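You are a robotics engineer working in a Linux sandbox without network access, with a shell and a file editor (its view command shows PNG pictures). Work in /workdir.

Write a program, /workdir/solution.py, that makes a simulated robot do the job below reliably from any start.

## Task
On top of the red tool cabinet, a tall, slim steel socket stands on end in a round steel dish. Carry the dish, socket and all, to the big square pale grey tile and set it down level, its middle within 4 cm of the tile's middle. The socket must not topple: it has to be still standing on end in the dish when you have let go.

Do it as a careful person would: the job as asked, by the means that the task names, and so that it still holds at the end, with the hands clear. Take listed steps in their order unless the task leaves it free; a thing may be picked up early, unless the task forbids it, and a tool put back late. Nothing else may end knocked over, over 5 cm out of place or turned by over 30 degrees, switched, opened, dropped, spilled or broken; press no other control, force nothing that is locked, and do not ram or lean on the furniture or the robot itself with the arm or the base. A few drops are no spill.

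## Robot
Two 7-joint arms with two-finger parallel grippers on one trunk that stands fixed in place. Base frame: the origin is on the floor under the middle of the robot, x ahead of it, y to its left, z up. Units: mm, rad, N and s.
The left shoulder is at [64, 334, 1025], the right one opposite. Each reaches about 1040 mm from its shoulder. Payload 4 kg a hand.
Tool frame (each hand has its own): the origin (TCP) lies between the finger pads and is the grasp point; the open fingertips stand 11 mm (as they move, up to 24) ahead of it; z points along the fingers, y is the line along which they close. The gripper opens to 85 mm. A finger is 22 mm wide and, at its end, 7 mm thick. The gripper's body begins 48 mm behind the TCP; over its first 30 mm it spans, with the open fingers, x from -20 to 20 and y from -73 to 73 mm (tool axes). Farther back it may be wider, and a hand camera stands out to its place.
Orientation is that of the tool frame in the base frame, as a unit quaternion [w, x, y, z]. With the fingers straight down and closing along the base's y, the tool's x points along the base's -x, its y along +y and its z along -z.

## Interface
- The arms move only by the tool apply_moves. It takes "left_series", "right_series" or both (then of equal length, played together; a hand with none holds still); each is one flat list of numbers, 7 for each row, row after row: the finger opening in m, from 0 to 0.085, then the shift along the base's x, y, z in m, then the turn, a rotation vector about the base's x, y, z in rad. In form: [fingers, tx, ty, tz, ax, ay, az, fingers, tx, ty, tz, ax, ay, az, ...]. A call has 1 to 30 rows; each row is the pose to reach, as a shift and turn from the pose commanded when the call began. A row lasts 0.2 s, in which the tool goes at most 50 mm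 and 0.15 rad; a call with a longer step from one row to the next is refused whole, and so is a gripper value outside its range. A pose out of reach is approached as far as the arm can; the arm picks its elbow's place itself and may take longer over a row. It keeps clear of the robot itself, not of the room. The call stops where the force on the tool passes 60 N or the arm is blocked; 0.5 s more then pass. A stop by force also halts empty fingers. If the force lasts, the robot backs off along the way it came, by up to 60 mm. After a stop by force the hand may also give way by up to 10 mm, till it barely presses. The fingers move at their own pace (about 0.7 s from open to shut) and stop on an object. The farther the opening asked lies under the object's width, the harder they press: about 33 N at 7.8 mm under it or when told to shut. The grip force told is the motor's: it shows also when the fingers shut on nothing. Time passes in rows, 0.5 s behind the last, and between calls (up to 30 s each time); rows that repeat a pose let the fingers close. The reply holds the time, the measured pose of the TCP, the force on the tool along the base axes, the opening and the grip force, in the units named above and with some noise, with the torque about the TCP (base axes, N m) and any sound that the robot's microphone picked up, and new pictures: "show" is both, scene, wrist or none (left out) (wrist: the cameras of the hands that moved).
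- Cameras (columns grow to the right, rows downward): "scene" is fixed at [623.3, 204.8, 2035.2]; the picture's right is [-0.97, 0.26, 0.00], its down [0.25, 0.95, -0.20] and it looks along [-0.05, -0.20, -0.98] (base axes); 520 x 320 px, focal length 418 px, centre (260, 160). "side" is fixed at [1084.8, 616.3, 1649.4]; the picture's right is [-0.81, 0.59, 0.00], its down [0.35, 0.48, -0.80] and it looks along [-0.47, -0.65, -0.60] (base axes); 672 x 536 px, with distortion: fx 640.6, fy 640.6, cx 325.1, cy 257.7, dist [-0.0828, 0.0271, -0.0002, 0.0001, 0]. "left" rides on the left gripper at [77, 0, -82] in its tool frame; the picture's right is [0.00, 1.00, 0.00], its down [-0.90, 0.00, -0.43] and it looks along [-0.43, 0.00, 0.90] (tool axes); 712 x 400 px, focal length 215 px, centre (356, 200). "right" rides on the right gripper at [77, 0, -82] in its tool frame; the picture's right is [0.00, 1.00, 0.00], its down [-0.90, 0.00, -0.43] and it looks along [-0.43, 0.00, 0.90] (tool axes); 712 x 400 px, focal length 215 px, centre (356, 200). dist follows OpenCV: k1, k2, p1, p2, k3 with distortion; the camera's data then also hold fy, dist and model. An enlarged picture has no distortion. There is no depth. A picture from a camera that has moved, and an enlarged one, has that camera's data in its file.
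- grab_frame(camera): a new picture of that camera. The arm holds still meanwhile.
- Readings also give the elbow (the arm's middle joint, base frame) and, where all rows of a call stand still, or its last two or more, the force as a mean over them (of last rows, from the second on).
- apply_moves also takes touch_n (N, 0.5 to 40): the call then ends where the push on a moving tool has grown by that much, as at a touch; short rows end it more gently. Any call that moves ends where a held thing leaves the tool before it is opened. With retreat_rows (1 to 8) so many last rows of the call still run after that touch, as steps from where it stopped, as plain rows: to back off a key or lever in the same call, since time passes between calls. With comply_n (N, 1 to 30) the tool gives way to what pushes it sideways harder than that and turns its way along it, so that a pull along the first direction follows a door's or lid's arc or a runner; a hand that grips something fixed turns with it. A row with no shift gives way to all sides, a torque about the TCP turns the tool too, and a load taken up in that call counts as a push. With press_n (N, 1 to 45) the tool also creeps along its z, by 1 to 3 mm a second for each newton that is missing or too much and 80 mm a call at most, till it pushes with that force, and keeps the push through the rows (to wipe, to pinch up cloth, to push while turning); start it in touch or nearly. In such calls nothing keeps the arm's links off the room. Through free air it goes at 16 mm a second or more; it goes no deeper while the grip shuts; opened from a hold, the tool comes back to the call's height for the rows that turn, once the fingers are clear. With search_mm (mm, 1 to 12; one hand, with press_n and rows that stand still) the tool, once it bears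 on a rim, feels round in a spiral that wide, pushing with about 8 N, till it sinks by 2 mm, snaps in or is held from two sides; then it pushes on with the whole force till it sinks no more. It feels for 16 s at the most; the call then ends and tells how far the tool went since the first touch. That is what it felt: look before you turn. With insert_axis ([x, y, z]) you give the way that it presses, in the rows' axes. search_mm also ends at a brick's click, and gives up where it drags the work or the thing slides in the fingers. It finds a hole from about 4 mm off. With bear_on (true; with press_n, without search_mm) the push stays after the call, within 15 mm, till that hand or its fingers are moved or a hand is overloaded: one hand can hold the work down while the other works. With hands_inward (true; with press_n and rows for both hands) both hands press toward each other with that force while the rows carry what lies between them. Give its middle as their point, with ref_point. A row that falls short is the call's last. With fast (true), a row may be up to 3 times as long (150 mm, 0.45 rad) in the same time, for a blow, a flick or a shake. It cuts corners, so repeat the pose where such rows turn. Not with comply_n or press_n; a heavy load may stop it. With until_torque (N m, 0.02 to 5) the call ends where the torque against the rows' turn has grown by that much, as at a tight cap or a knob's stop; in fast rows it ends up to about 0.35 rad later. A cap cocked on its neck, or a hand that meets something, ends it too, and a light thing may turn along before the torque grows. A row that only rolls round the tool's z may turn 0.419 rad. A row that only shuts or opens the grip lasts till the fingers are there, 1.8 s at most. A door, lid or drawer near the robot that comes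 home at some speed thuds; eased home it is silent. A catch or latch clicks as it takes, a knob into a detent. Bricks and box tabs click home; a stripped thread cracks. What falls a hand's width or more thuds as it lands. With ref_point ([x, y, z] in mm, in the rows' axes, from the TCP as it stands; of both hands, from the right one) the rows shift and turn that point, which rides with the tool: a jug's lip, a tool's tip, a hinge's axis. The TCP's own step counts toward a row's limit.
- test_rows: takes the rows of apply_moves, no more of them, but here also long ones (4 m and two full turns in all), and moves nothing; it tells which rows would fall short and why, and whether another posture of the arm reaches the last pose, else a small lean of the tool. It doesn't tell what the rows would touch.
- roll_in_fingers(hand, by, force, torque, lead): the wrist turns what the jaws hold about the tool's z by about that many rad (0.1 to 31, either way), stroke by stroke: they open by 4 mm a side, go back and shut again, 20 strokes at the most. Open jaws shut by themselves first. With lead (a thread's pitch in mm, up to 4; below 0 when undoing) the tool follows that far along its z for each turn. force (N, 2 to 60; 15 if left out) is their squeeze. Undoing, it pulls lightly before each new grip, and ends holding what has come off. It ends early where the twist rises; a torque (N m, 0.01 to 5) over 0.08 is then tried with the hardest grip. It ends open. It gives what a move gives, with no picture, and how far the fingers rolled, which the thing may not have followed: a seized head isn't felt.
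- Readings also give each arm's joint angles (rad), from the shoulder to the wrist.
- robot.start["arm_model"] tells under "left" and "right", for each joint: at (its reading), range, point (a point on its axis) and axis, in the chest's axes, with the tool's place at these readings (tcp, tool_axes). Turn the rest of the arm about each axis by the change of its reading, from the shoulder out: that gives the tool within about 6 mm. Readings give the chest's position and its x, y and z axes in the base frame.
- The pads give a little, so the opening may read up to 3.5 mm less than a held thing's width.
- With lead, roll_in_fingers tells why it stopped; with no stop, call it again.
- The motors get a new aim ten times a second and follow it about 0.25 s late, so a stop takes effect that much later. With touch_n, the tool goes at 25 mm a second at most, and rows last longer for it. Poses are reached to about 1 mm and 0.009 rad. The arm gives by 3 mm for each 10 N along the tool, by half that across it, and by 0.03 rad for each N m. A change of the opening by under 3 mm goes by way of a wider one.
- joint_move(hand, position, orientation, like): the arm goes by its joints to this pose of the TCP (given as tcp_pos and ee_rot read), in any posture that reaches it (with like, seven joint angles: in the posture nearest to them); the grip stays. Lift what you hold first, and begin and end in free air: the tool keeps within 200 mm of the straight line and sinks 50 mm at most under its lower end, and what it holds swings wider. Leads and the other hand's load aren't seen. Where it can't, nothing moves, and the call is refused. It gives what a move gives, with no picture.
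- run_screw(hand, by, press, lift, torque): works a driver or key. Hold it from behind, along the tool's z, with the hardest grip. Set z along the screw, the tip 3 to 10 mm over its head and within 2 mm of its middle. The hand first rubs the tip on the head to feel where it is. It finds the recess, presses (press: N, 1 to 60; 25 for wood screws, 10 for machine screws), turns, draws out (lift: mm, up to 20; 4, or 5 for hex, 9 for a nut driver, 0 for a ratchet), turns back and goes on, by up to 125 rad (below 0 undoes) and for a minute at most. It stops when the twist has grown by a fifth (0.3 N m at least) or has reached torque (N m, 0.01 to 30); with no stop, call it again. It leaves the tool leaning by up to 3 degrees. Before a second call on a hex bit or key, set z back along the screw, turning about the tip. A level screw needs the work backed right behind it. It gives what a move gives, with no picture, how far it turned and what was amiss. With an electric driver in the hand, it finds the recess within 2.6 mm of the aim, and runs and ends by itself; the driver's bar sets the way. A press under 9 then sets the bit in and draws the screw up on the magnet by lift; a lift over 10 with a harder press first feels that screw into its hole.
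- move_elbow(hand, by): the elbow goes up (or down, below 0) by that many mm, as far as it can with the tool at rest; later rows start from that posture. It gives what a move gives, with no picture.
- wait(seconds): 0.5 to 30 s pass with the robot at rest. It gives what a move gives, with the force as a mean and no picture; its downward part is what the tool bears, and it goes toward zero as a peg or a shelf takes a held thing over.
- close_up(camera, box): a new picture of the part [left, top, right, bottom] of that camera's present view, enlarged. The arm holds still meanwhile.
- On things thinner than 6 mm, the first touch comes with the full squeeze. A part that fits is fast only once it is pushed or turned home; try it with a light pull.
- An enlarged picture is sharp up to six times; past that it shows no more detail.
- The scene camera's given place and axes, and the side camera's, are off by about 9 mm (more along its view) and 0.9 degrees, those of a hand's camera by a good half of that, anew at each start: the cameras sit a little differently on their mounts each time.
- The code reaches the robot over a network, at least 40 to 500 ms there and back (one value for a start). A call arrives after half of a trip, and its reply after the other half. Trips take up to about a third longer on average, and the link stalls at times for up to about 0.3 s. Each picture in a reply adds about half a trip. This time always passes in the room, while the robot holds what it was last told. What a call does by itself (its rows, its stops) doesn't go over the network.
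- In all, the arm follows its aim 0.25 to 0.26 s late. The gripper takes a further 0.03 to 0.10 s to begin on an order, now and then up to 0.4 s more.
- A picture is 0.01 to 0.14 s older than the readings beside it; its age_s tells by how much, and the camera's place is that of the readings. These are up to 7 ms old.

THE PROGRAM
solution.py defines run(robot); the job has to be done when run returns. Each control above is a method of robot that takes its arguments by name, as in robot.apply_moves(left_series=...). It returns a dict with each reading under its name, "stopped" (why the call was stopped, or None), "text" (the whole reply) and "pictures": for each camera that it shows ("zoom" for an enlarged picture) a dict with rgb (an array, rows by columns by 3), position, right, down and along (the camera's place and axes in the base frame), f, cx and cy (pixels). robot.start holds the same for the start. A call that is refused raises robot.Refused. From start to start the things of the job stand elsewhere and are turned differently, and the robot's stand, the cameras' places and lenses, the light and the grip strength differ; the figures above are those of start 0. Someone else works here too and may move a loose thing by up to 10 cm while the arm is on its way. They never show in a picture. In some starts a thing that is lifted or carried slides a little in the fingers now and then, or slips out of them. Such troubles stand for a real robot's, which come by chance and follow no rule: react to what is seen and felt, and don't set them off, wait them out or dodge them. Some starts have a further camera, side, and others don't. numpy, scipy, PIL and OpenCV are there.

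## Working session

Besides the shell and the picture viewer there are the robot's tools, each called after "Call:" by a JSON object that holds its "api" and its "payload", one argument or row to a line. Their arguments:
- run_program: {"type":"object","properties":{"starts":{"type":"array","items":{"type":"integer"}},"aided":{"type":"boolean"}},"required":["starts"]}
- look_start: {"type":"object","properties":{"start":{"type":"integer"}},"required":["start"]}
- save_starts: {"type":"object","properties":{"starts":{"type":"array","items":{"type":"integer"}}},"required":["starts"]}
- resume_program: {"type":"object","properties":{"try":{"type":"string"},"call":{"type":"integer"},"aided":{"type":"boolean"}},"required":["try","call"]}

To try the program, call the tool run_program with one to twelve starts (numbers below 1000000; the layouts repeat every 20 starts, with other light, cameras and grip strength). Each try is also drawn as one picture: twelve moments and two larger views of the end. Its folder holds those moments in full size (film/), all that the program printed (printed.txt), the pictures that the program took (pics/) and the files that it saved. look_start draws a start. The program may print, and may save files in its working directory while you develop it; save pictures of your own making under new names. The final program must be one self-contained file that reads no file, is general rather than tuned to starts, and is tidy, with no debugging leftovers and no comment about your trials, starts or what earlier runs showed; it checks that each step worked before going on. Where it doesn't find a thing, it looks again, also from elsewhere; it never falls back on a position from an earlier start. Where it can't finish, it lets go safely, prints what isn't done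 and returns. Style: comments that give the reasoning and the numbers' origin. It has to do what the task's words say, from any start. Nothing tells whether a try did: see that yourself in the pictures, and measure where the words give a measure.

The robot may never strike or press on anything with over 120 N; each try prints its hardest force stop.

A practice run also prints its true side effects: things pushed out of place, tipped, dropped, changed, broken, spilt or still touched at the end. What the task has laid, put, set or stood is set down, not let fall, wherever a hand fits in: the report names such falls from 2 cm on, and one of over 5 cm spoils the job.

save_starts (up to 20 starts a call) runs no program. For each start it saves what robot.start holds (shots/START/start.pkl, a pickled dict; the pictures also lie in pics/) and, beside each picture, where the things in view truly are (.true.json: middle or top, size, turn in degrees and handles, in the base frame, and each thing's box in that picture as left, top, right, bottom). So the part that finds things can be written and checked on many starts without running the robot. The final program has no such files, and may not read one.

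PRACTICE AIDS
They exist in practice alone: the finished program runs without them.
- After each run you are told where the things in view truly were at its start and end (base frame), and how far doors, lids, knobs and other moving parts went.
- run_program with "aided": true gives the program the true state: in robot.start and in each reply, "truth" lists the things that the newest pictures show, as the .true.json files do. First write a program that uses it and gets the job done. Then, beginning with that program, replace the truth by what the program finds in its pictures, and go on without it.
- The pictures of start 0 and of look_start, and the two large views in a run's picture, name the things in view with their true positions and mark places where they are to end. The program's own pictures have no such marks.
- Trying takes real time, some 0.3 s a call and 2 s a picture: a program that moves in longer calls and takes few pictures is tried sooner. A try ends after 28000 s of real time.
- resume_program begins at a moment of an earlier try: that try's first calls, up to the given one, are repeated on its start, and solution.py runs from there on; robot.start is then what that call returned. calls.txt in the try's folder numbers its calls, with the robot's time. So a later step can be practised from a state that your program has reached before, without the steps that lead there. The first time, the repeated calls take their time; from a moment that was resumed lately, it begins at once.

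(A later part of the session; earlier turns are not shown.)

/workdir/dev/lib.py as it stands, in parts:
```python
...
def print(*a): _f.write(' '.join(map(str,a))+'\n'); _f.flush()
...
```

View /tmp/a.png

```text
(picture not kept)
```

```bash
cd /workdir && cmp solution.py dev/main.py && cmp solution.py runs/017_start123/solution.py && echo "solution.py is the tested file"; grep -n -i "truth\|open(\|pickle\|trial\|start [0-9]" solution.py
python - <<'E'
import glob,re,os
for d in sorted(glob.glob('runs/01[67]_start*'),key=lambda s:int(s.split('start')[-1])):
    L=[l.split() for l in open(d+'/calls.txt') if l[0].isdigit()]
    s=''.join({'apply_moves':'m','wait':'w','grab_frame':'g'}[l[3]] for l in L)
    downs=[m.start() for m in re.finditer(r'(?<=ggw)m*(mw)+mmmm',s)]
    print(d[-8:],len(s),'put-downs',len(downs),[s[:i].count('g') for i in downs[:-1]],s[27:] if len(downs)!=1 else '')
E
ls runs/017_start113/pics | grep png | sed -n '1,30p' | tr '\n' ' '; cat dev/mont.py
```

```text
solution.py is the tested file
281:        def residuals(trial):
282:            points = outline(pose + trial * doubt)[0]
283:            return np.concatenate([part.misfit(points) for part in edges] + [trial])
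start100 87 put-downs 1 [] 
start101 89 put-downs 1 [] 
start102 121 put-downs 2 [30] mmmmmmggwmggwmggwmggwmggwmggwmwmwmwmmmmmggmggmggmmmmmmggwmggwmggwmggwmggwmggwmggwmwmwmwmmmmmgg
start103 93 put-downs 1 [] 
start104 83 put-downs 1 [] 
start105 123 put-downs 2 [22] mmmmmmggwmggwmwmwmwmwmmmmmggmggmggmmmmmmggwmggwmggwmggwmggwmggwmggwmggwmggwmggwmggwmwmwmwmmmmmgg
start106 91 put-downs 1 [] 
start107 87 put-downs 1 [] 
start108 85 put-downs 1 [] 
start109 95 put-downs 1 [] 
start110 89 put-downs 1 [] 
start111 91 put-downs 1 [] 
start112 85 put-downs 1 [] 
start113 153 put-downs 3 [24, 32] mmmmmmmmggwmggwmggwmwmwmwmwmwmmmmmggmggmggmmmmmmggwmwmwmwmwmmmmmggmggmggmmmmmmggwmggwmggwmggwmggwmggwmggwmggwmggwmwmwmwmmmmmgg
start114 87 put-downs 1 [] 
start115 153 put-downs 3 [24, 50] mmmmmmggwmggwmggwmwmwmwmwmmmmmggmggmggmmmmmmggwmggwmggwmggwmggwmggwmggwmggwmggwmggwmwmwmmmmmggmggmggmmmmmmggwmggwmwmwmwmmmmmgg
start116 83 put-downs 1 [] 
start117 81 put-downs 1 [] 
start118 89 put-downs 1 [] 
start119 81 put-downs 1 [] 
start120 81 put-downs 1 [] 
start121 85 put-downs 1 [] 
start122 89 put-downs 1 [] 
start123 85 put-downs 1 [] 
000_left.png 000_right.png 000_scene.png 000_side.png 003_scene.png 004_side.png 007_left.png 008_right.png 011_left.png 012_right.png 014_left.png 015_right.png 019_left.png 020_right.png 022_left.png 023_right.png 026_left.png 027_right.png 030_left.png 031_right.png 033_left.png 035_right.png 046_left.png 047_right.png 051_left.png 052_right.png 056_left.png 057_right.png 078_left.png 079_right.png import cv2, numpy as np, sys
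def mont(files,cols,out,h=400):
    ims=[cv2.imread(f) if isinstance(f,str) else f for f in files]
    ims=[cv2.resize(i,(int(i.shape[1]*h/i.shape[0]),h),interpolation=cv2.INTER_AREA) for i in ims]
    for f,i in zip(files,ims):
        if isinstance(f,str): cv2.putText(i,'/'.join(f.split('/')[-3::2]),(4,16),0,0.5,(0,255,255),1)
    rows=[np.hstack(ims[k:k+cols]) for k in range(0,len(ims),cols)]
    w=max(r.shape[1] for r in rows)
    cv2.imwrite(out,np.vstack([np.pad(r,((0,0),(0,w-r.shape[1]),(0,0))) for r in rows]))
if __name__=='__main__':
    mont(sys.argv[3:],int(sys.argv[1]),'/tmp/a.png',int(sys.argv[2]))
```

```bash
cd /workdir && cmp solution.py dev/main.py && echo same && wc -l solution.py && ls runs | tail -30 && cat dev/mont.py && cat runs/017_start113/calls.txt | cut -c1-200 && cat runs/017_start113/printed.txt && ls runs/017_start113/pics | grep png | tr '\n' ' '
```

```text
same
740 solution.py
015_start66
015_start67
015_start68
015_start69
015_start70
015_start71
016_start100
016_start101
016_start102
016_start103
016_start104
016_start105
016_start106
016_start107
016_start108
016_start109
016_start110
016_start111
017_start112
017_start113
017_start114
017_start115
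017_start116
017_start117
017_start118
017_start119
017_start120
017_start121
017_start122
017_start123
import cv2, numpy as np, sys
def mont(files,cols,out,h=400):
    ims=[cv2.imread(f) if isinstance(f,str) else f for f in files]
    ims=[cv2.resize(i,(int(i.shape[1]*h/i.shape[0]),h),interpolation=cv2.INTER_AREA) for i in ims]
    for f,i in zip(files,ims):
        if isinstance(f,str): cv2.putText(i,'/'.join(f.split('/')[-3::2]),(4,16),0,0.5,(0,255,255),1)
    rows=[np.hstack(ims[k:k+cols]) for k in range(0,len(ims),cols)]
    w=max(r.shape[1] for r in rows)
    cv2.imwrite(out,np.vstack([np.pad(r,((0,0),(0,w-r.shape[1]),(0,0))) for r in rows]))
if __name__=='__main__':
    mont(sys.argv[3:],int(sys.argv[1]),'/tmp/a.png',int(sys.argv[2]))
1 5.4 s apply_moves
2 5.6 s grab_frame
3 5.9 s grab_frame
4 15.0 s apply_moves
5 15.2 s grab_frame
6 15.4 s grab_frame
7 27.2 s apply_moves
8 27.4 s grab_frame
9 27.6 s grab_frame
10 31.9 s apply_moves
11 32.0 s grab_frame
12 32.3 s grab_frame
13 37.6 s apply_moves
14 37.7 s grab_frame
15 38.0 s grab_frame
16 42.2 s apply_moves
17 42.3 s grab_frame
18 42.6 s grab_frame
19 46.4 s apply_moves
20 46.6 s grab_frame
21 46.8 s grab_frame
22 49.0 s apply_moves
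23 49.2 s grab_frame
24 49.5 s grab_frame
25 53.9 s apply_moves
26 54.1 s grab_frame
27 54.4 s grab_frame
28 57.1 s apply_moves
29 58.4 s apply_moves
30 59.9 s apply_moves
31 61.4 s apply_moves
32 67.3 s apply_moves
33 69.3 s apply_moves
34 70.6 s apply_moves
35 72.1 s apply_moves
36 72.3 s grab_frame
37 72.5 s grab_frame
38 74.8 s wait
39 76.1 s apply_moves
40 76.2 s grab_frame
41 76.5 s grab_frame
42 79.0 s wait
43 82.0 s apply_moves
44 82.2 s grab_frame
45 82.4 s grab_frame
46 84.9 s wait
47 86.8 s apply_moves
48 88.0 s wait
49 89.1 s apply_moves
50 90.4 s wait
51 91.5 s apply_moves
52 92.7 s wait
53 93.8 s apply_moves
54 95.1 s wait
55 96.2 s apply_moves
56 97.4 s wait
57 98.5 s apply_moves
58 100.1 s apply_moves
59 101.4 s apply_moves
60 104.0 s apply_moves
61 105.2 s apply_moves
62 105.3 s grab_frame
63 105.6 s grab_frame
64 107.8 s apply_moves
65 108.0 s grab_frame
66 108.3 s grab_frame
67 112.6 s apply_moves
68 112.8 s grab_frame
69 113.1 s grab_frame
70 115.9 s apply_moves
71 116.9 s apply_moves
72 118.5 s apply_moves
73 120.0 s apply_moves
74 121.7 s apply_moves
75 123.2 s apply_moves
76 123.3 s grab_frame
77 123.6 s grab_frame
78 126.0 s wait
79 127.7 s apply_moves
80 128.9 s wait
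81 130.1 s apply_moves
82 131.3 s wait
83 132.6 s apply_moves
84 133.9 s wait
85 134.9 s apply_moves
86 136.2 s wait
87 137.3 s apply_moves
88 138.9 s apply_moves
89 140.2 s apply_moves
90 142.9 s apply_moves
91 144.1 s apply_moves
92 144.3 s grab_frame
93 144.6 s grab_frame
94 146.7 s apply_moves
95 146.8 s grab_frame
96 147.1 s grab_frame
97 151.4 s apply_moves
98 151.6 s grab_frame
99 151.8 s grab_frame
100 154.3 s apply_moves
101 155.3 s apply_moves
102 156.8 s apply_moves
103 158.1 s apply_moves
104 159.4 s apply_moves
105 161.1 s apply_moves
106 161.3 s grab_frame
107 161.5 s grab_frame
108 163.7 s wait
109 166.7 s apply_moves
110 166.8 s grab_frame
111 167.1 s grab_frame
112 169.3 s wait
113 170.8 s apply_moves
114 171.0 s grab_frame
115 171.2 s grab_frame
116 173.5 s wait
117 176.5 s apply_moves
118 176.6 s grab_frame
119 176.9 s grab_frame
120 179.1 s wait
121 182.0 s apply_moves
122 182.2 s grab_frame
123 182.4 s grab_frame
124 184.7 s wait
125 187.7 s apply_moves
126 187.8 s grab_frame
127 188.1 s grab_frame
128 190.5 s wait
129 193.4 s apply_moves
130 193.6 s grab_frame
131 193.8 s grab_frame
132 196.0 s wait
133 199.0 s apply_moves
134 199.1 s grab_frame
135 199.4 s grab_frame
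136 201.6 s wait
137 203.1 s apply_moves
138 203.3 s grab_frame
139 203.6 s grab_frame
140 205.8 s wait
141 207.7 s apply_moves
142 208.9 s wait
143 210.0 s apply_moves
144 211.3 s wait
145 212.4 s apply_moves
146 213.7 s wait
147 214.7 s apply_moves
148 216.3 s apply_moves
149 217.6 s apply_moves
150 220.1 s apply_moves
151 221.8 s apply_moves
152 221.9 s grab_frame
153 222.2 s grab_frame
The dish stands 1 mm from the tile's middle, with the socket on end.
000_left.png 000_right.png 000_scene.png 000_side.png 003_scene.png 004_side.png 007_left.png 008_right.png 011_left.png 012_right.png 014_left.png 015_right.png 019_left.png 020_right.png 022_left.png 023_right.png 026_left.png 027_right.png 030_left.png 031_right.png 033_left.png 035_right.png 046_left.png 047_right.png 051_left.png 052_right.png 056_left.png 057_right.png 078_left.png 079_right.png 082_left.png 083_right.png 085_left.png 086_right.png 095_left.png 096_right.png 113_left.png 114_right.png 117_left.png 118_right.png 120_left.png 121_right.png 129_left.png 130_right.png 134_left.png 135_right.png 138_left.png 139_right.png 143_left.png 144_right.png 147_left.png 148_right.png 152_left.png 153_right.png 156_left.png 157_right.png 161_left.png 162_right.png 165_left.png 166_right.png 181_left.png 182_right.png 
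```

```bash
cd /workdir && cat solution.py
```

```text
"""Carry a steel dish, with a socket standing in it, to the middle of a tile.

The socket tips at about 20 degrees (28 mm wide, 74 mm tall), and a dish pinched at one
side can swing that far in the fingers. So the dish is carried like a tray: each hand
pinches the wall on its own side, and both move as one, low and slowly. The hand cameras
watch the dish at every step; if it slides in the fingers it is put down and gripped anew.

Lengths are in mm and angles in rad, in the base frame. A dish pose is the middle of the rim
and the tilt about x and y; a tile pose is the middle of its top face and its turn about z.
"""
import cv2
import numpy as np
from scipy.optimize import least_squares
from scipy.spatial.transform import Rotation

HANDS = ("left", "right")
SIDE = {"left": 1.0, "right": -1.0}
UP = np.array([0.0, 0.0, 1.0])

# Measured sizes of the things. Their places and heights come from the pictures.
RIM_RADIUS = 75.3               # outer edge of the dish's rolled rim
RIM_HEIGHT = 42.5               # over the underside of the foot
FLOOR_RADIUS = 64.3             # the crease between the dish's floor and wall,
FLOOR_DEPTH = 29.0              # and its depth under the rim
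FOOT_RADIUS = 45.0
WALL_SLANT = np.radians(20)     # outward from the vertical
MOUTH_RADIUS = 11.5             # the hexagonal hole in the socket's top,
MOUTH_HEIGHT = 46.0             # and its height over the rim
TILE_SIDE = 300.0
TILE_THICKNESS = 9.0

# From the robot's description and arm model.
SHOULDER = np.array([64.0, 334.0, 0.0])     # the left one, from the chest
WRIST_TO_TCP = 309.5
STRETCH = 690.0                 # shoulder to wrist; 40 short of a straight arm
FOREARM = 315.0
TIP_AHEAD = 24.0                # shut fingertips, ahead of the TCP
FINGER_HALF_WIDTH = 11.0
ROW_TIME = 0.2
TRAVEL_SPEED = 150.0            # eased, these two peak at 47 mm and 0.14 rad a row,
TURN_SPEED = 0.45               # just inside the limits of 50 mm and 0.15 rad
MOUNT_DOUBT = np.array([4.0, 4.0, 7.0, 0.01, 0.01, 0.01])   # a hand camera's place and turn

# How the job is done.
GRIP_RADIUS = 74.3              # where the middle of the wall meets the rim's plane
GRIP_DEPTH = 25.4               # fingertips down the wall: 5 short of the floor
OPENING = 26.0                  # 11 to spare on either side of the wall
HOVER = 100.0                   # over the grip: the fingertips clear the socket by 25
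CLEARANCE = 12.0                # under the foot: a slip on one side tips the dish by 6 degrees
STEP = 45.0                     # between two looks; no snag can shift the tile by 5 cm
MAX_SLIDE = 8.0                 # a third of the grip's depth
FIRM_GRIP = 10.0                # N, a third of the nominal squeeze
LEVEL = np.radians(3.5)         # a sixth of the socket's tipping angle
GOOD_FIT = 0.55                 # share of the dish's two rings on an edge; one alone gives 0.5
TOLERANCE = 25.0                # of the 40 allowed; the rest is left for errors of measure

# Shifts (x, y) of the hands' overview of the cabinet, for looking again from elsewhere.
OVERVIEWS = ((0, 0), (90, 110), (90, -110), (150, 0))
# Views of the dish as (lean, slant, roll) in degrees and the hand's offset to its own side.
# They turn the tool about all three axes, which tells a camera's offset from the dish's.
VIEWINGS = ((15, 0, 0, 115), (30, 20, 40, 55), (30, 20, -40, 55), (55, 20, 0, 90))


class Unfinished(Exception):
    """The job cannot be finished; the message says what is amiss."""


# ---------------------------------------------------------------- shapes

def turn(vector):
    return Rotation.from_rotvec(vector).as_matrix()


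def tilt_of(dish):
    return np.array([dish[3], dish[4], 0.0])


def circle(pose, radius=RIM_RADIUS):
    """An outline, here the rim's: points on it and the outward direction at each."""
    angle = np.arange(120) * 2 * np.pi / 120
    outward = np.c_[np.cos(angle), np.sin(angle), 0 * angle] @ turn(tilt_of(pose)).T
    return pose[:3] + radius * outward, outward


def rings(pose):
    """Rim and floor crease. The crease stays sharp where the rim fades against the tile."""
    rim, outward = circle(pose)
    crease = rim + (FLOOR_RADIUS - RIM_RADIUS) * outward - FLOOR_DEPTH * turn(tilt_of(pose))[:, 2]
    return np.r_[rim, crease], np.r_[outward, outward]


def mouth(pose):
    return circle(pose, MOUTH_RADIUS)


def square(pose):
    angle = pose[3] + np.repeat(np.arange(4) * np.pi / 2, 30)
    outward = np.c_[np.cos(angle), np.sin(angle), 0 * angle]
    along = np.tile(np.linspace(-0.47, 0.47, 30), 4)[:, None] * np.cross(UP, outward)
    return pose[:3] + TILE_SIDE * (outward / 2 + along), outward


def tile_poses(middle, heights):
    """A square repeats every 90 degrees; steps of 3 put its corners within 6 mm."""
    return [np.array([*middle[:2], z, yaw]) for z in heights for yaw in np.radians(range(0, 90, 3))]


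def dish_poses(middle, heights):
    return [np.array([*middle[:2], z, 0.0, 0.0]) for z in heights]


def edge_distance(tile, place):
    """How far a place lies outside the tile; below 0 on it."""
    beyond = np.abs((place[:2] - tile[:2]) @ turn(UP * tile[3])[:2, :2]) - TILE_SIDE / 2
    return np.linalg.norm(np.maximum(beyond, 0)) + min(beyond.max(), 0)


# ---------------------------------------------------------------- seeing

class View:
    """A picture, its camera, and the grippers that hide parts of it."""

    def __init__(self, camera, picture, arms, mount):
        self.camera, self.mount = camera, mount
        self.f = picture["f"]
        self.centre = np.array([picture["cx"], picture["cy"]]) - 0.5    # counted in pixel middles
        self.eye = np.array(picture["position"], float)
        self.axes = np.array([picture["right"], picture["down"], picture["along"]], float)
        rgb = np.ascontiguousarray(picture["rgb"])
        if "dist" in picture:
            given, plain = (np.array([[self.f, 0, self.centre[0]], [0, fy, self.centre[1]], [0, 0, 1]])
                            for fy in (picture["fy"], self.f))
            rgb = cv2.undistort(rgb, given, np.array(picture["dist"], float), None, plain)
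        self.rgb = rgb.astype(np.float32)
        self.grippers = []
        for hand in HANDS:
            # Boxes in the tool frame, with a margin: finger, linkage and knuckle of each side.
            gap = arms.width(hand) / 2
            boxes = [((-14, gap - 3, -20), (14, gap + 12, 27)),
                     ((-22, gap - 5, -50), (22, gap + 32, -12)),
                     ((-22, 0, -80), (22, 73, -42))]
            boxes += [((a[0], -b[1], a[2]), (b[0], -a[1], b[2])) for a, b in boxes]
            if hand != camera:
                boxes.append(((-55, -55, -330), (100, 55, -70)))    # body, camera and wrist
            self.grippers.append((*arms.pose(hand), np.array(boxes, float)))

    def project(self, points, mount=None):
        mount = self.mount if mount is None else mount
        local = ((points - self.eye) @ self.axes.T - mount[:3]) @ turn(mount[3:])
        return self.f * local[:, :2] / np.maximum(local[:, 2:], 1.0) + self.centre

    def shows(self, points, behind=None):
        """Which points are in the picture and not hidden by a gripper or by the dish `behind`."""
        pixels = self.project(points)
        shown = np.all((pixels > 4) & (pixels < np.array(self.rgb.shape[1::-1]) - 5), axis=1)
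        eye = self.eye + self.mount[:3] @ self.axes
        for position, axes, boxes in self.grippers:
            start, ray = (eye - position) @ axes, (points - eye) @ axes + 1e-9
            for low, high in boxes:
                a, b = (low - start) / ray, (high - start) / ray
                enters, leaves = np.minimum(a, b).max(1), np.maximum(a, b).min(1)
                shown &= np.maximum(enters, 0) > np.minimum(leaves, 1)
        if behind is not None:
            for depth, radius in ((0, RIM_RADIUS), (FLOOR_DEPTH, FLOOR_RADIUS)):
                share = (behind[2] - depth - eye[2]) / (points[:, 2:] - eye[2])
                crossing = eye + share * (points - eye) - behind[:3]
                shown &= np.linalg.norm(crossing[:, :2], axis=1) > radius + 5
        return shown

    def sample(self, pixels, blur=0.0):
        image = cv2.GaussianBlur(self.rgb, (0, 0), blur) if blur > 0.4 else self.rgb
        return cv2.remap(image, pixels.astype(np.float32), None, cv2.INTER_LINEAR,
                         borderMode=cv2.BORDER_REPLICATE)


# `pale` below means a pale thing on the dark mat. Its edges are taken from the blue channel,
# where the red lip and the tile's brown sides are as dark as the mat, and must get darker
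# outward. Without `pale`, any change of colour across the outline counts.

def edge_map(views, middle, cells, step, pale, behind):
    """Edge directions on the level plane through `middle`, and how much of it is in view.

    Every clear edge counts alike, so neither exposure nor glare outweighs the shape.
    """
    ticks = np.arange(-cells, cells + 1) * step
    shape = (len(ticks), len(ticks))
    points = (middle[:3] + np.dstack([*np.meshgrid(ticks, ticks), np.zeros(shape)])).reshape(-1, 3)
    field, seen = 0, 0
    for view in views:
        pixels_per_cell = step * view.f / np.linalg.norm(middle[:3] - view.eye)
        top = view.sample(view.project(points).reshape(*shape, 2), 0.4 * pixels_per_cell)
        gy, gx = np.gradient(np.sqrt(top[..., 2:] if pale else top), axis=(0, 1))
        grain = 0.5 if pale else 0.2    # slopes below this are texture and noise
        power = (gx ** 2 + gy ** 2).mean(-1, keepdims=True) + grain ** 2
        if pale:
            edges = -np.dstack([gx, gy]) / np.sqrt(power)
        else:                           # the doubled angle is the same for both signs
            edges = np.dstack([(gx ** 2 - gy ** 2).mean(-1), (2 * gx * gy).mean(-1)]) / power
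        shown = view.shows(points, behind).reshape(shape)
        field, seen = field + edges * shown[..., None], seen + shown
    return (field / len(views)).astype(np.float32), (seen / len(views)).astype(np.float32)


def search(views, outline, poses, reach, step, pale, least, behind=None):
    """The best place for a level outline within `reach` of the poses, and its score.

    The score is 1 if edges run along all of the outline that is in view, about 0 by chance.
    It is cut down where less than the share `least` of the outline is in view.
    """
    best, best_score, height = None, -np.inf, None
    cells = int(reach / step)
    for pose in poses:
        points, outward = outline(pose)
        size = int(np.linalg.norm(points - pose[:3], axis=1).max() / step) + 1
        if pose[2] != height:
            height = pose[2]
            field, seen = edge_map(views, pose, size + cells, step, pale, behind)
        nx, ny = outward[:, 0], outward[:, 1]
        column, row = np.round((points - pose[:3])[:, :2] / step + size).astype(int).T
        wanted = np.zeros((2 * size + 1, 2 * size + 1, 2), np.float32)
        count = np.zeros(wanted.shape[:2], np.float32)
        np.add.at(wanted, (row, column), np.c_[nx, ny] if pale else np.c_[nx ** 2 - ny ** 2, 2 * nx * ny])
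        np.add.at(count, (row, column), 1)
        score = cv2.matchTemplate(field, wanted, cv2.TM_CCORR)
        score /= np.maximum(cv2.matchTemplate(seen, count, cv2.TM_CCORR), least * len(points))
        row, column = np.unravel_index(score.argmax(), score.shape)
        if score[row, column] > best_score:
            best_score = score[row, column]
            best = np.r_[pose[:2] + (np.array([column, row]) - cells) * step, pose[2:]]
    return best, best_score


def best_of(results):
    return max(results, key=lambda result: result[1])


class Edges:
    """The edges that a view shows within `window` pixels of an outline."""

    def __init__(self, view, outline, pose, window, pale, behind=None):
        points, outward = outline(pose)
        usable = view.shows(points, behind)
        if outline is not square:
            # Seen from outside its slant, the near wall hides the crease and blurs the rim.
            sight = view.eye - points
            usable &= (sight * outward).sum(1) < np.tan(WALL_SLANT) * sight[:, 2]
        pixels = view.project(points)
        along = view.project(points + np.cross(UP, outward)) - pixels
        along /= np.linalg.norm(along, axis=1, keepdims=True) + 1e-9
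        across = along[:, ::-1] * (1, -1)
        across *= np.sign((across * (view.project(points + outward) - pixels)).sum(1))[:, None]
        offsets = np.arange(-window - 1, window + 1.01, 0.25)
        lines = pixels[:, None] + offsets[:, None] * across[:, None]
        profile = np.mean([view.sample(lines + k * along[:, None]) for k in range(-2, 3)], axis=0)
        drop = profile[:, :-6] - profile[:, 6:]     # over 1.5 pixels
        strength = drop[..., 2] if pale else np.sqrt((drop ** 2).mean(-1))
        inner = strength[:, 1:-1]
        # Highlights run just inside the rim, so the outermost clear edge is the true one.
        # Clear is 5 grey levels, over the grain, and a third of the line's strongest.
        clear = inner > np.maximum(5, inner.max(1, keepdims=True) / 3)
        peaks = clear & (inner >= strength[:, :-2]) & (inner > strength[:, 2:])
        outermost = offsets[4:-4][::-1][peaks[:, ::-1].argmax(1)]
        self.view, self.expected, self.found = view, usable.sum(), usable & peaks.any(1)
        self.pixels = (pixels + outermost[:, None] * across)[self.found]
        self.across = across[self.found]

    def misfit(self, points, mount=None):
        """How many pixels the outline's points lie off these edges."""
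        return ((self.view.project(points[self.found], mount) - self.pixels) * self.across).sum(1)


def refine(views, outline, pose, doubt, pale, behind=None):
    """Fit a pose to the edges near its outline; `doubt` is how far each number may be off.

    Gives the pose and the share of the outline in view that then lies on an edge.
    """
    change = np.zeros(len(pose))
    for window in (8, 5, 3, 2):
        edges = [Edges(view, outline, pose + change * doubt, window, pale, behind) for view in views]

        def residuals(trial):
            points = outline(pose + trial * doubt)[0]
            return np.concatenate([part.misfit(points) for part in edges] + [trial])

        solved = least_squares(residuals, change, loss="cauchy", f_scale=window / 4)
        change = solved.x
    hits = np.sum(np.abs(solved.fun[:-len(pose)]) < 1.2)
    # Under 40 points, little more than one side of the tile, cannot fix a pose.
    return pose + change * doubt, hits / max(sum(part.expected for part in edges), 40)


def fit_dish(views, guesses):
    """The dish's pose near the guesses, or None. A fit only pulls in some 4 degrees of tilt."""
    tilts = np.radians((-7, 0, 7))
    pose, share = best_of(refine(views, rings, guess + (0, 0, 0, x, y), (5, 5, 5, 0.05, 0.05), False)
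                          for guess in guesses for x in tilts for y in tilts)
    return pose if share > GOOD_FIT else None


def fit_mounts(sightings, dish):
< truncated lines 301-443 >
...dius=0.0):
        """The height of the tile if it comes within `radius` of the place, else of the mat."""
        return self.tile[2] - (TILE_THICKNESS if edge_distance(self.tile, place) > radius else 0)

    def foot_height(self):
        """The height of the foot's lowest point."""
        return self.dish[2] - RIM_HEIGHT - FOOT_RADIUS * np.linalg.norm(tilt_of(self.dish))

    # Looking

    def look(self, cameras=HANDS):
        return [View(camera, self.robot.grab_frame(camera=camera)["pictures"][camera], self.arms, self.mounts[camera])
                for camera in cameras]

    def find_tile(self, views):
        """Search the robot's whole reach, at bench heights; the tile's size tells its height."""
        poses = tile_poses((700, 0), range(840, 1101, 20))
        tile, score = best_of(search([view], square, poses, 450, 6, True, 0.7) for view in views)
        if score > 0.7:
            self.tile = tile

    def turn_cameras_forward(self):
        """The hands start with their cameras toward the robot, half a turn from the working pose.

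        The first two thirds of that turn are made the way in which the last joint has room.
        """
        targets = {}
        for hand in HANDS:
            model, (position, axes) = self.robot.start["arm_model"][hand], self.arms.pose(hand)
            spin = -np.radians(120) * np.sign(model["at"][6]) * np.array(model["axis"][6])
            targets[hand] = np.array([400, SIDE[hand] * 250, position[2]]), turn(spin) @ axes
        self.arms.travel(targets)

    def survey(self):
        """Find tile and dish roughly.

        The dish is looked for with the hand cameras alone: from far above, round things on the
        floor look the same size, from close by they do not.
        """
        fixed = [camera for camera in ("scene", "side") if camera in self.robot.start["pictures"]]
        self.arms.opening = dict.fromkeys(HANDS, 85.0)
        for x, y in OVERVIEWS:
            if self.tile is None:
                self.find_tile(self.look(fixed))
            # From 220 over the tile, the hand cameras' wide view takes in the whole cabinet top.
            height = self.arms.pose("left")[0][2] if self.tile is None else self.tile[2] + 220
            self.arms.travel({hand: (np.array([520 + x, SIDE[hand] * 170 + y, height]),
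                                     tool_axes(hand, 0, np.radians(35), 0)) for hand in HANDS})
            views = self.look()
            if self.tile is None:
                self.find_tile(views)
            if self.tile is not None:
                # From a metre away, one pixel in the tile's width is 9 mm in its height; allow five.
                rim = self.tile[2] - TILE_THICKNESS + RIM_HEIGHT
                poses = dish_poses(self.tile, rim + np.arange(-48, 49, 8))
                # The floor crease alone passes for a rim 6 cm lower, so both rings have to fit.
                dish, share = best_of(refine([view], rings, search([view], circle, poses, 600, 3, False, 0.7)[0],
                                             (10, 10, 10, 0, 0), False) for view in views)
                if share > GOOD_FIT:
                    self.dish = dish
                    return
        raise Unfinished(f"the {'tile' if self.tile is None else 'dish'} was not found")

    def view_dish(self, lean, slant, roll, aside):
        """Look at the dish from one of the VIEWINGS, with the nearest lean that suits each arm."""
        heading = self.choose_approach()[0]

        def pose(hand, degrees):
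            axes = tool_axes(hand, heading, np.radians(degrees), np.radians(slant))
            # At this place in the tool frame the dish shows clear above the fingers.
            position = self.dish[:3] - axes @ (27, SIDE[hand] * aside, 205)
            position[2] = max(position[2], self.dish[2] + HOVER)
            return position, axes @ turn(UP * np.radians(roll))

        leans = sorted(range(0, 66, 5), key=lambda degrees: abs(degrees - lean))
        self.arms.opening = dict.fromkeys(HANDS, 85.0)
        self.arms.travel({hand: min((pose(hand, degrees) for degrees in leans),
                                    key=lambda option: max(self.arms.strain(hand, option), 0)) for hand in HANDS})
        return self.look()

    def calibrate(self):
        """Measure how the hand cameras sit: they can be 10 mm off, and the grip needs 2."""
        for _ in range(3):
            sightings = []
            for viewing in VIEWINGS:
                for view in self.view_dish(*viewing):
                    poses = dish_poses(self.dish, self.dish[2] + np.arange(-24, 25, 6))
                    dish, score = search([view], circle, poses, 140, 2, True, 0.6)
                    if score > 0.5:
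                        self.dish = refine([view], circle, dish, (10, 10, 10, 0, 0), True)[0]
                        sightings.append(Edges(view, circle, self.dish, 2, True))
            if len(sightings) < 2 * len(VIEWINGS) - 1:
                self.survey()
                continue
            dish, mounts, misfit = fit_mounts(sightings, self.dish)
            if misfit < 0.8:    # more, and the dish was moved between the views
                self.dish = dish
                self.mounts.update(mounts)
                self.tile[2] += dish[2] - RIM_HEIGHT - self.surface_under(dish)
                return
        raise Unfinished("the dish's place could not be measured")

    def see_dish(self, views):
        """Measure the standing dish anew, wherever within 14 cm it may have been moved."""
        heights = self.tile[2] + RIM_HEIGHT - np.array([0, TILE_THICKNESS])
        found, _ = search(views, circle, dish_poses(self.dish, heights), 140, 2, False, 0.4)
        dish = fit_dish(views, (found, self.dish))
        if dish is None:
            return False
        # On a flat place its height and tilt are known better than one look can tell them.
        flat = np.array([*dish[:2], self.surface_under(dish) + RIM_HEIGHT, 0, 0])
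        if abs(dish[2] - flat[2]) < 3 and np.linalg.norm(tilt_of(dish)) < LEVEL:
            dish = refine(views, rings, flat, (3, 3, 0, 0, 0), False)[0]
        self.dish = dish
        return True

    def see_tile(self, views):
        """Check that the tile is still where it was, and find it again if it is not."""
        doubt = (5, 5, 0, 0.03)
        tile, share = refine(views, square, self.tile, doubt, True, self.dish)
        if share < 0.8:     # two sides in three still fit a tile that was pushed along them
            found, _ = search(views, square, tile_poses(self.tile, [self.tile[2]]), 160, 4, True, 0.2, self.dish)
            tile, share = best_of([(tile, share), refine(views, square, found, doubt, True, self.dish)])
        if share > 0.6:
            self.tile = tile
        return share > 0.6

    def inspect(self):
        """With the hands clear, measure dish and tile and see that the socket still stands."""
        for viewing in VIEWINGS:
            views = self.view_dish(*viewing)
            seen = self.see_dish(views) and self.see_tile(views)
            # Only a standing socket shows its mouth at this height to both cameras.
            top = dish_poses(self.dish, [self.dish[2] + MOUTH_HEIGHT])
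            if seen and search(views, mouth, top, 50, 1, False, 0.6)[1] > 0.38:
                return
        raise Unfinished("the socket is not standing in the dish" if seen
                         else "dish and tile could not be seen for the last check")

    # Gripping

    def choose_approach(self):
        """The heading and the least lean with which both hands reach both dish and tile."""
        places = self.dish, np.array([*self.tile[:2], self.tile[2] + RIM_HEIGHT, 0, 0])
        options = []
        for lean in np.radians(range(25, 56, 5)):
            for heading in np.radians(range(-30, 31, 5)):
                strain = max(self.arms.strain(hand, raised(grip_pose(hand, place, heading, lean), HOVER))
                             for hand in HANDS for place in places)
                options.append((max(strain, 0), lean, strain, heading))
        _, lean, _, heading = min(options)
        return heading, lean

    def grip(self):
        for _ in range(5):
            if self.reach_down() and self.pinch():
                return
            self.release()
            if not self.see_dish(self.look()):
                self.survey()
        raise Unfinished("the dish could not be gripped")

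    def reach_down(self):
        """Bring the fingers down astride the wall, with a look at each stage."""
        heading, lean = self.choose_approach()

        def poses(height):
            return {hand: raised(grip_pose(hand, self.dish, heading, lean), height) for hand in HANDS}

        def dish_stayed(views):
            aim = self.dish
            return self.see_dish(views) and np.linalg.norm(self.dish[:3] - aim[:3]) < 4

        self.arms.opening = dict.fromkeys(HANDS, OPENING)
        for height in (HOVER, HOVER / 2):
            self.arms.travel(poses(height))
            views = self.look()
            if not dish_stayed(views):
                return False
            self.see_tile(views)
        # Open, the outer finger hangs lower, so the last 3 mm wait till it has half shut.
        # A touch of 3 N is less than it takes to tip the dish.
        if self.arms.move(poses(3), 25, touch_n=3) or not dish_stayed(self.look()):
            return False
        self.arms.set_fingers(12)
        return not self.arms.move(poses(0), 10) and self.arms.miss(poses(0)) < 4

    def pinch(self):
        """Shut in stages, as a sudden squeeze jolts the socket; a slack grip is taken again."""
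        for opening in (9, 6, 0):
            self.arms.set_fingers(opening)
        for hand in HANDS * 2:
            if not self.arms.firm(hand):
                for opening in (9, 0):
                    self.arms.set_fingers(opening, [hand])
        return all(map(self.arms.firm, HANDS))

    # Carrying

    def grip_depths(self):
        """How far under the rim's plane each TCP is."""
        normal = turn(tilt_of(self.dish))[:, 2]
        return np.array([(self.dish[:3] - self.arms.pose(hand)[0]) @ normal for hand in HANDS])

    def move_dish(self, shift, speed, **options):
        """Move both hands as one body, and turn a tilted dish back to level on the way.

        Gives False if an arm fell short without having touched anything.
        """
        tilt = tilt_of(self.dish)
        back = -tilt if np.linalg.norm(tilt) > LEVEL else 0 * tilt
        middle, before = self.dish[:3], {hand: self.arms.pose(hand) for hand in HANDS}
        targets = {hand: (middle + shift + turn(back) @ (position - middle), turn(back) @ axes)
                   for hand, (position, axes) in before.items()}
        stopped = self.arms.move(targets, speed, **options)
        # A call may end early, so the dish is reckoned from how far the hands really went.
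        went = np.mean([self.arms.pose(hand)[0] - before[hand][0] for hand in HANDS], axis=0)
        self.dish = self.dish + (*went, *back[:2])
        return bool(stopped) or self.arms.miss(targets) < 10

    def nearest_flat_place(self):
        """The nearest place on the route where the dish would not stand across the tile's edge."""
        way = self.tile[:2] - self.dish[:2]
        places = (self.dish[:2] + length * way / (np.linalg.norm(way) + 1e-9)
                  for length in sorted(range(-200, 201, 5), key=abs))
        return next(place for place in places if not -20 < edge_distance(self.tile, place) < FOOT_RADIUS + 10)

    def carry(self):
        """Carry the dish to over the tile's middle or, once it has slid, to a place for a new grip."""
        depths, refuge = self.grip_depths(), None
        for _ in range(30):
            way = (self.tile[:2] if refuge is None else refuge) - self.dish[:2]
            distance = np.linalg.norm(way)
            if distance < 5:
                return
            step = way * min(1, STEP / distance)
            # The foot keeps its clearance over all that it may pass; 20 allows for a poor view.
            ground = max(self.surface_under(self.dish[:2] + part * step, FOOT_RADIUS + 20) for part in (0, 1))
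            rise = ground + CLEARANCE - self.foot_height()
            if rise > CLEARANCE / 3:    # up first, so that the foot drags over nothing
                followed = self.move_dish(UP * rise, 15)
            else:                       # stop at a snag, before friction lets the 2 kg tile go
                followed = self.move_dish(np.r_[step, rise], 25, touch_n=4)
            views = self.look()
            dish = fit_dish(views, (self.dish, self.dish - (0, 0, 14, 0, 0)))   # also slid down
            if dish is not None:
                self.dish = dish
            self.see_tile(views)
            self.arms.feel()
            self.clear_empty_hands()
            if not self.arms.holding():
                return
            sound = (followed and dish is not None and all(map(self.arms.firm, HANDS))
                     and max(depths - self.grip_depths()) < MAX_SLIDE)
            if refuge is None and not sound:
                refuge = self.nearest_flat_place()

    def clear_empty_hands(self):
        """A hand that lost the wall rises, lest the rim strike it as the dish is levelled."""
        for hand in HANDS:
            if self.arms.opening[hand] == 0 and hand not in self.arms.holding():
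                self.arms.move({hand: raised(self.arms.pose(hand), RIM_HEIGHT)}, 60)
                self.arms.set_fingers(OPENING, [hand])

    # Letting go

    def let_go(self):
        """Lower the dish until the hands bear no weight; only then open them and rise."""
        if self.arms.holding():
            gap = self.foot_height() - self.surface_under(self.dish)
            self.move_dish(-UP * max(gap - 1, 0), 10, touch_n=4)
            for _ in range(30):
                if self.arms.load() < 0:
                    break
                # The arms give so much that 2 mm past the touch press with only about 4 N.
                self.move_dish(-UP * 2, 8)
        self.release()

    def release(self):
        """Open in stages, so that any strain between the hands eases off gently, and rise."""
        for opening in (9, 12, OPENING):
            self.arms.set_fingers(opening, [hand for hand in HANDS if self.arms.opening[hand] < opening])
        poses = {hand: self.arms.pose(hand) for hand in HANDS}
        self.arms.move({hand: raised(pose, max(self.dish[2] + HOVER - pose[0][2], 0))
                        for hand, pose in poses.items()}, 60)


def run(robot):
    job = Job(robot)
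    try:
        job.carry_out()
    except (Unfinished, robot.Refused) as trouble:
        print(f"Not done: {trouble}.")
        if job.dish is not None:
            job.let_go()
    else:
        print(f"The dish stands {np.linalg.norm(job.dish[:2] - job.tile[:2]):.0f} mm from the tile's middle, "
              "with the socket on end.")
```

```bash
cd /workdir && P=runs/017_start113/pics && python dev/mont.py 2 330 $P/046_left.png $P/047_right.png $P/056_left.png $P/057_right.png $P/085_left.png $P/086_right.png $P/095_left.png $P/096_right.png && cp /tmp/a.png /tmp/m113.png; for r in 016_start102 016_start105 017_start115; do echo $r; cat runs/$r/printed.txt; ls runs/$r/pics | grep png | tr '\n' ' '; echo; done; ls runs/017_start113
```

```text
016_start102
The dish stands 4 mm from the tile's middle, with the socket on end.
000_left.png 000_right.png 000_scene.png 000_side.png 003_scene.png 004_side.png 007_left.png 008_right.png 011_left.png 012_right.png 014_left.png 015_right.png 018_left.png 019_right.png 021_left.png 022_right.png 025_left.png 026_right.png 028_left.png 029_right.png 032_left.png 033_right.png 041_left.png 042_right.png 046_left.png 047_right.png 051_left.png 052_right.png 056_left.png 057_right.png 060_left.png 061_right.png 065_left.png 066_right.png 082_left.png 084_right.png 086_left.png 087_right.png 090_left.png 091_right.png 099_left.png 100_right.png 104_left.png 105_right.png 109_left.png 110_right.png 113_left.png 114_right.png 118_left.png 119_right.png 123_left.png 124_right.png 127_left.png 128_right.png 143_left.png 144_right.png 
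016_start105
The dish stands 5 mm from the tile's middle, with the socket on end.
000_left.png 000_right.png 000_scene.png 000_side.png 003_scene.png 004_side.png 007_left.png 008_right.png 011_left.png 012_right.png 015_left.png 016_right.png 019_left.png 020_right.png 023_left.png 024_right.png 026_left.png 028_right.png 030_left.png 031_right.png 034_left.png 035_right.png 044_left.png 045_right.png 049_left.png 050_right.png 069_left.png 070_right.png 072_left.png 074_right.png 077_left.png 078_right.png 086_left.png 087_right.png 091_left.png 092_right.png 096_left.png 097_right.png 100_left.png 102_right.png 105_left.png 106_right.png 110_left.png 111_right.png 115_left.png 116_right.png 119_left.png 120_right.png 124_left.png 125_right.png 129_left.png 130_right.png 133_left.png 134_right.png 149_left.png 150_right.png 
017_start115
The dish stands 1 mm from the tile's middle, with the socket on end.
000_left.png 000_right.png 000_scene.png 000_side.png 003_scene.png 004_side.png 007_left.png 008_right.png 011_left.png 012_right.png 015_left.png 016_right.png 019_left.png 020_right.png 023_left.png 024_right.png 027_left.png 028_right.png 030_left.png 031_right.png 034_left.png 035_right.png 044_left.png 045_right.png 049_left.png 050_right.png 054_left.png 055_right.png 074_left.png 075_right.png 077_left.png 078_right.png 081_left.png 082_right.png 091_left.png 092_right.png 096_left.png 097_right.png 100_left.png 101_right.png 105_left.png 106_right.png 110_left.png 111_right.png 114_left.png 115_right.png 119_left.png 120_right.png 124_left.png 125_right.png 128_left.png 129_right.png 133_left.png 134_right.png 147_left.png 148_right.png 150_left.png 151_right.png 153_left.png 155_right.png 162_left.png 164_right.png 167_left.png 168_right.png 183_left.png 184_right.png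 
calls.txt
film
film.png
pics
printed.txt
solution.py
```

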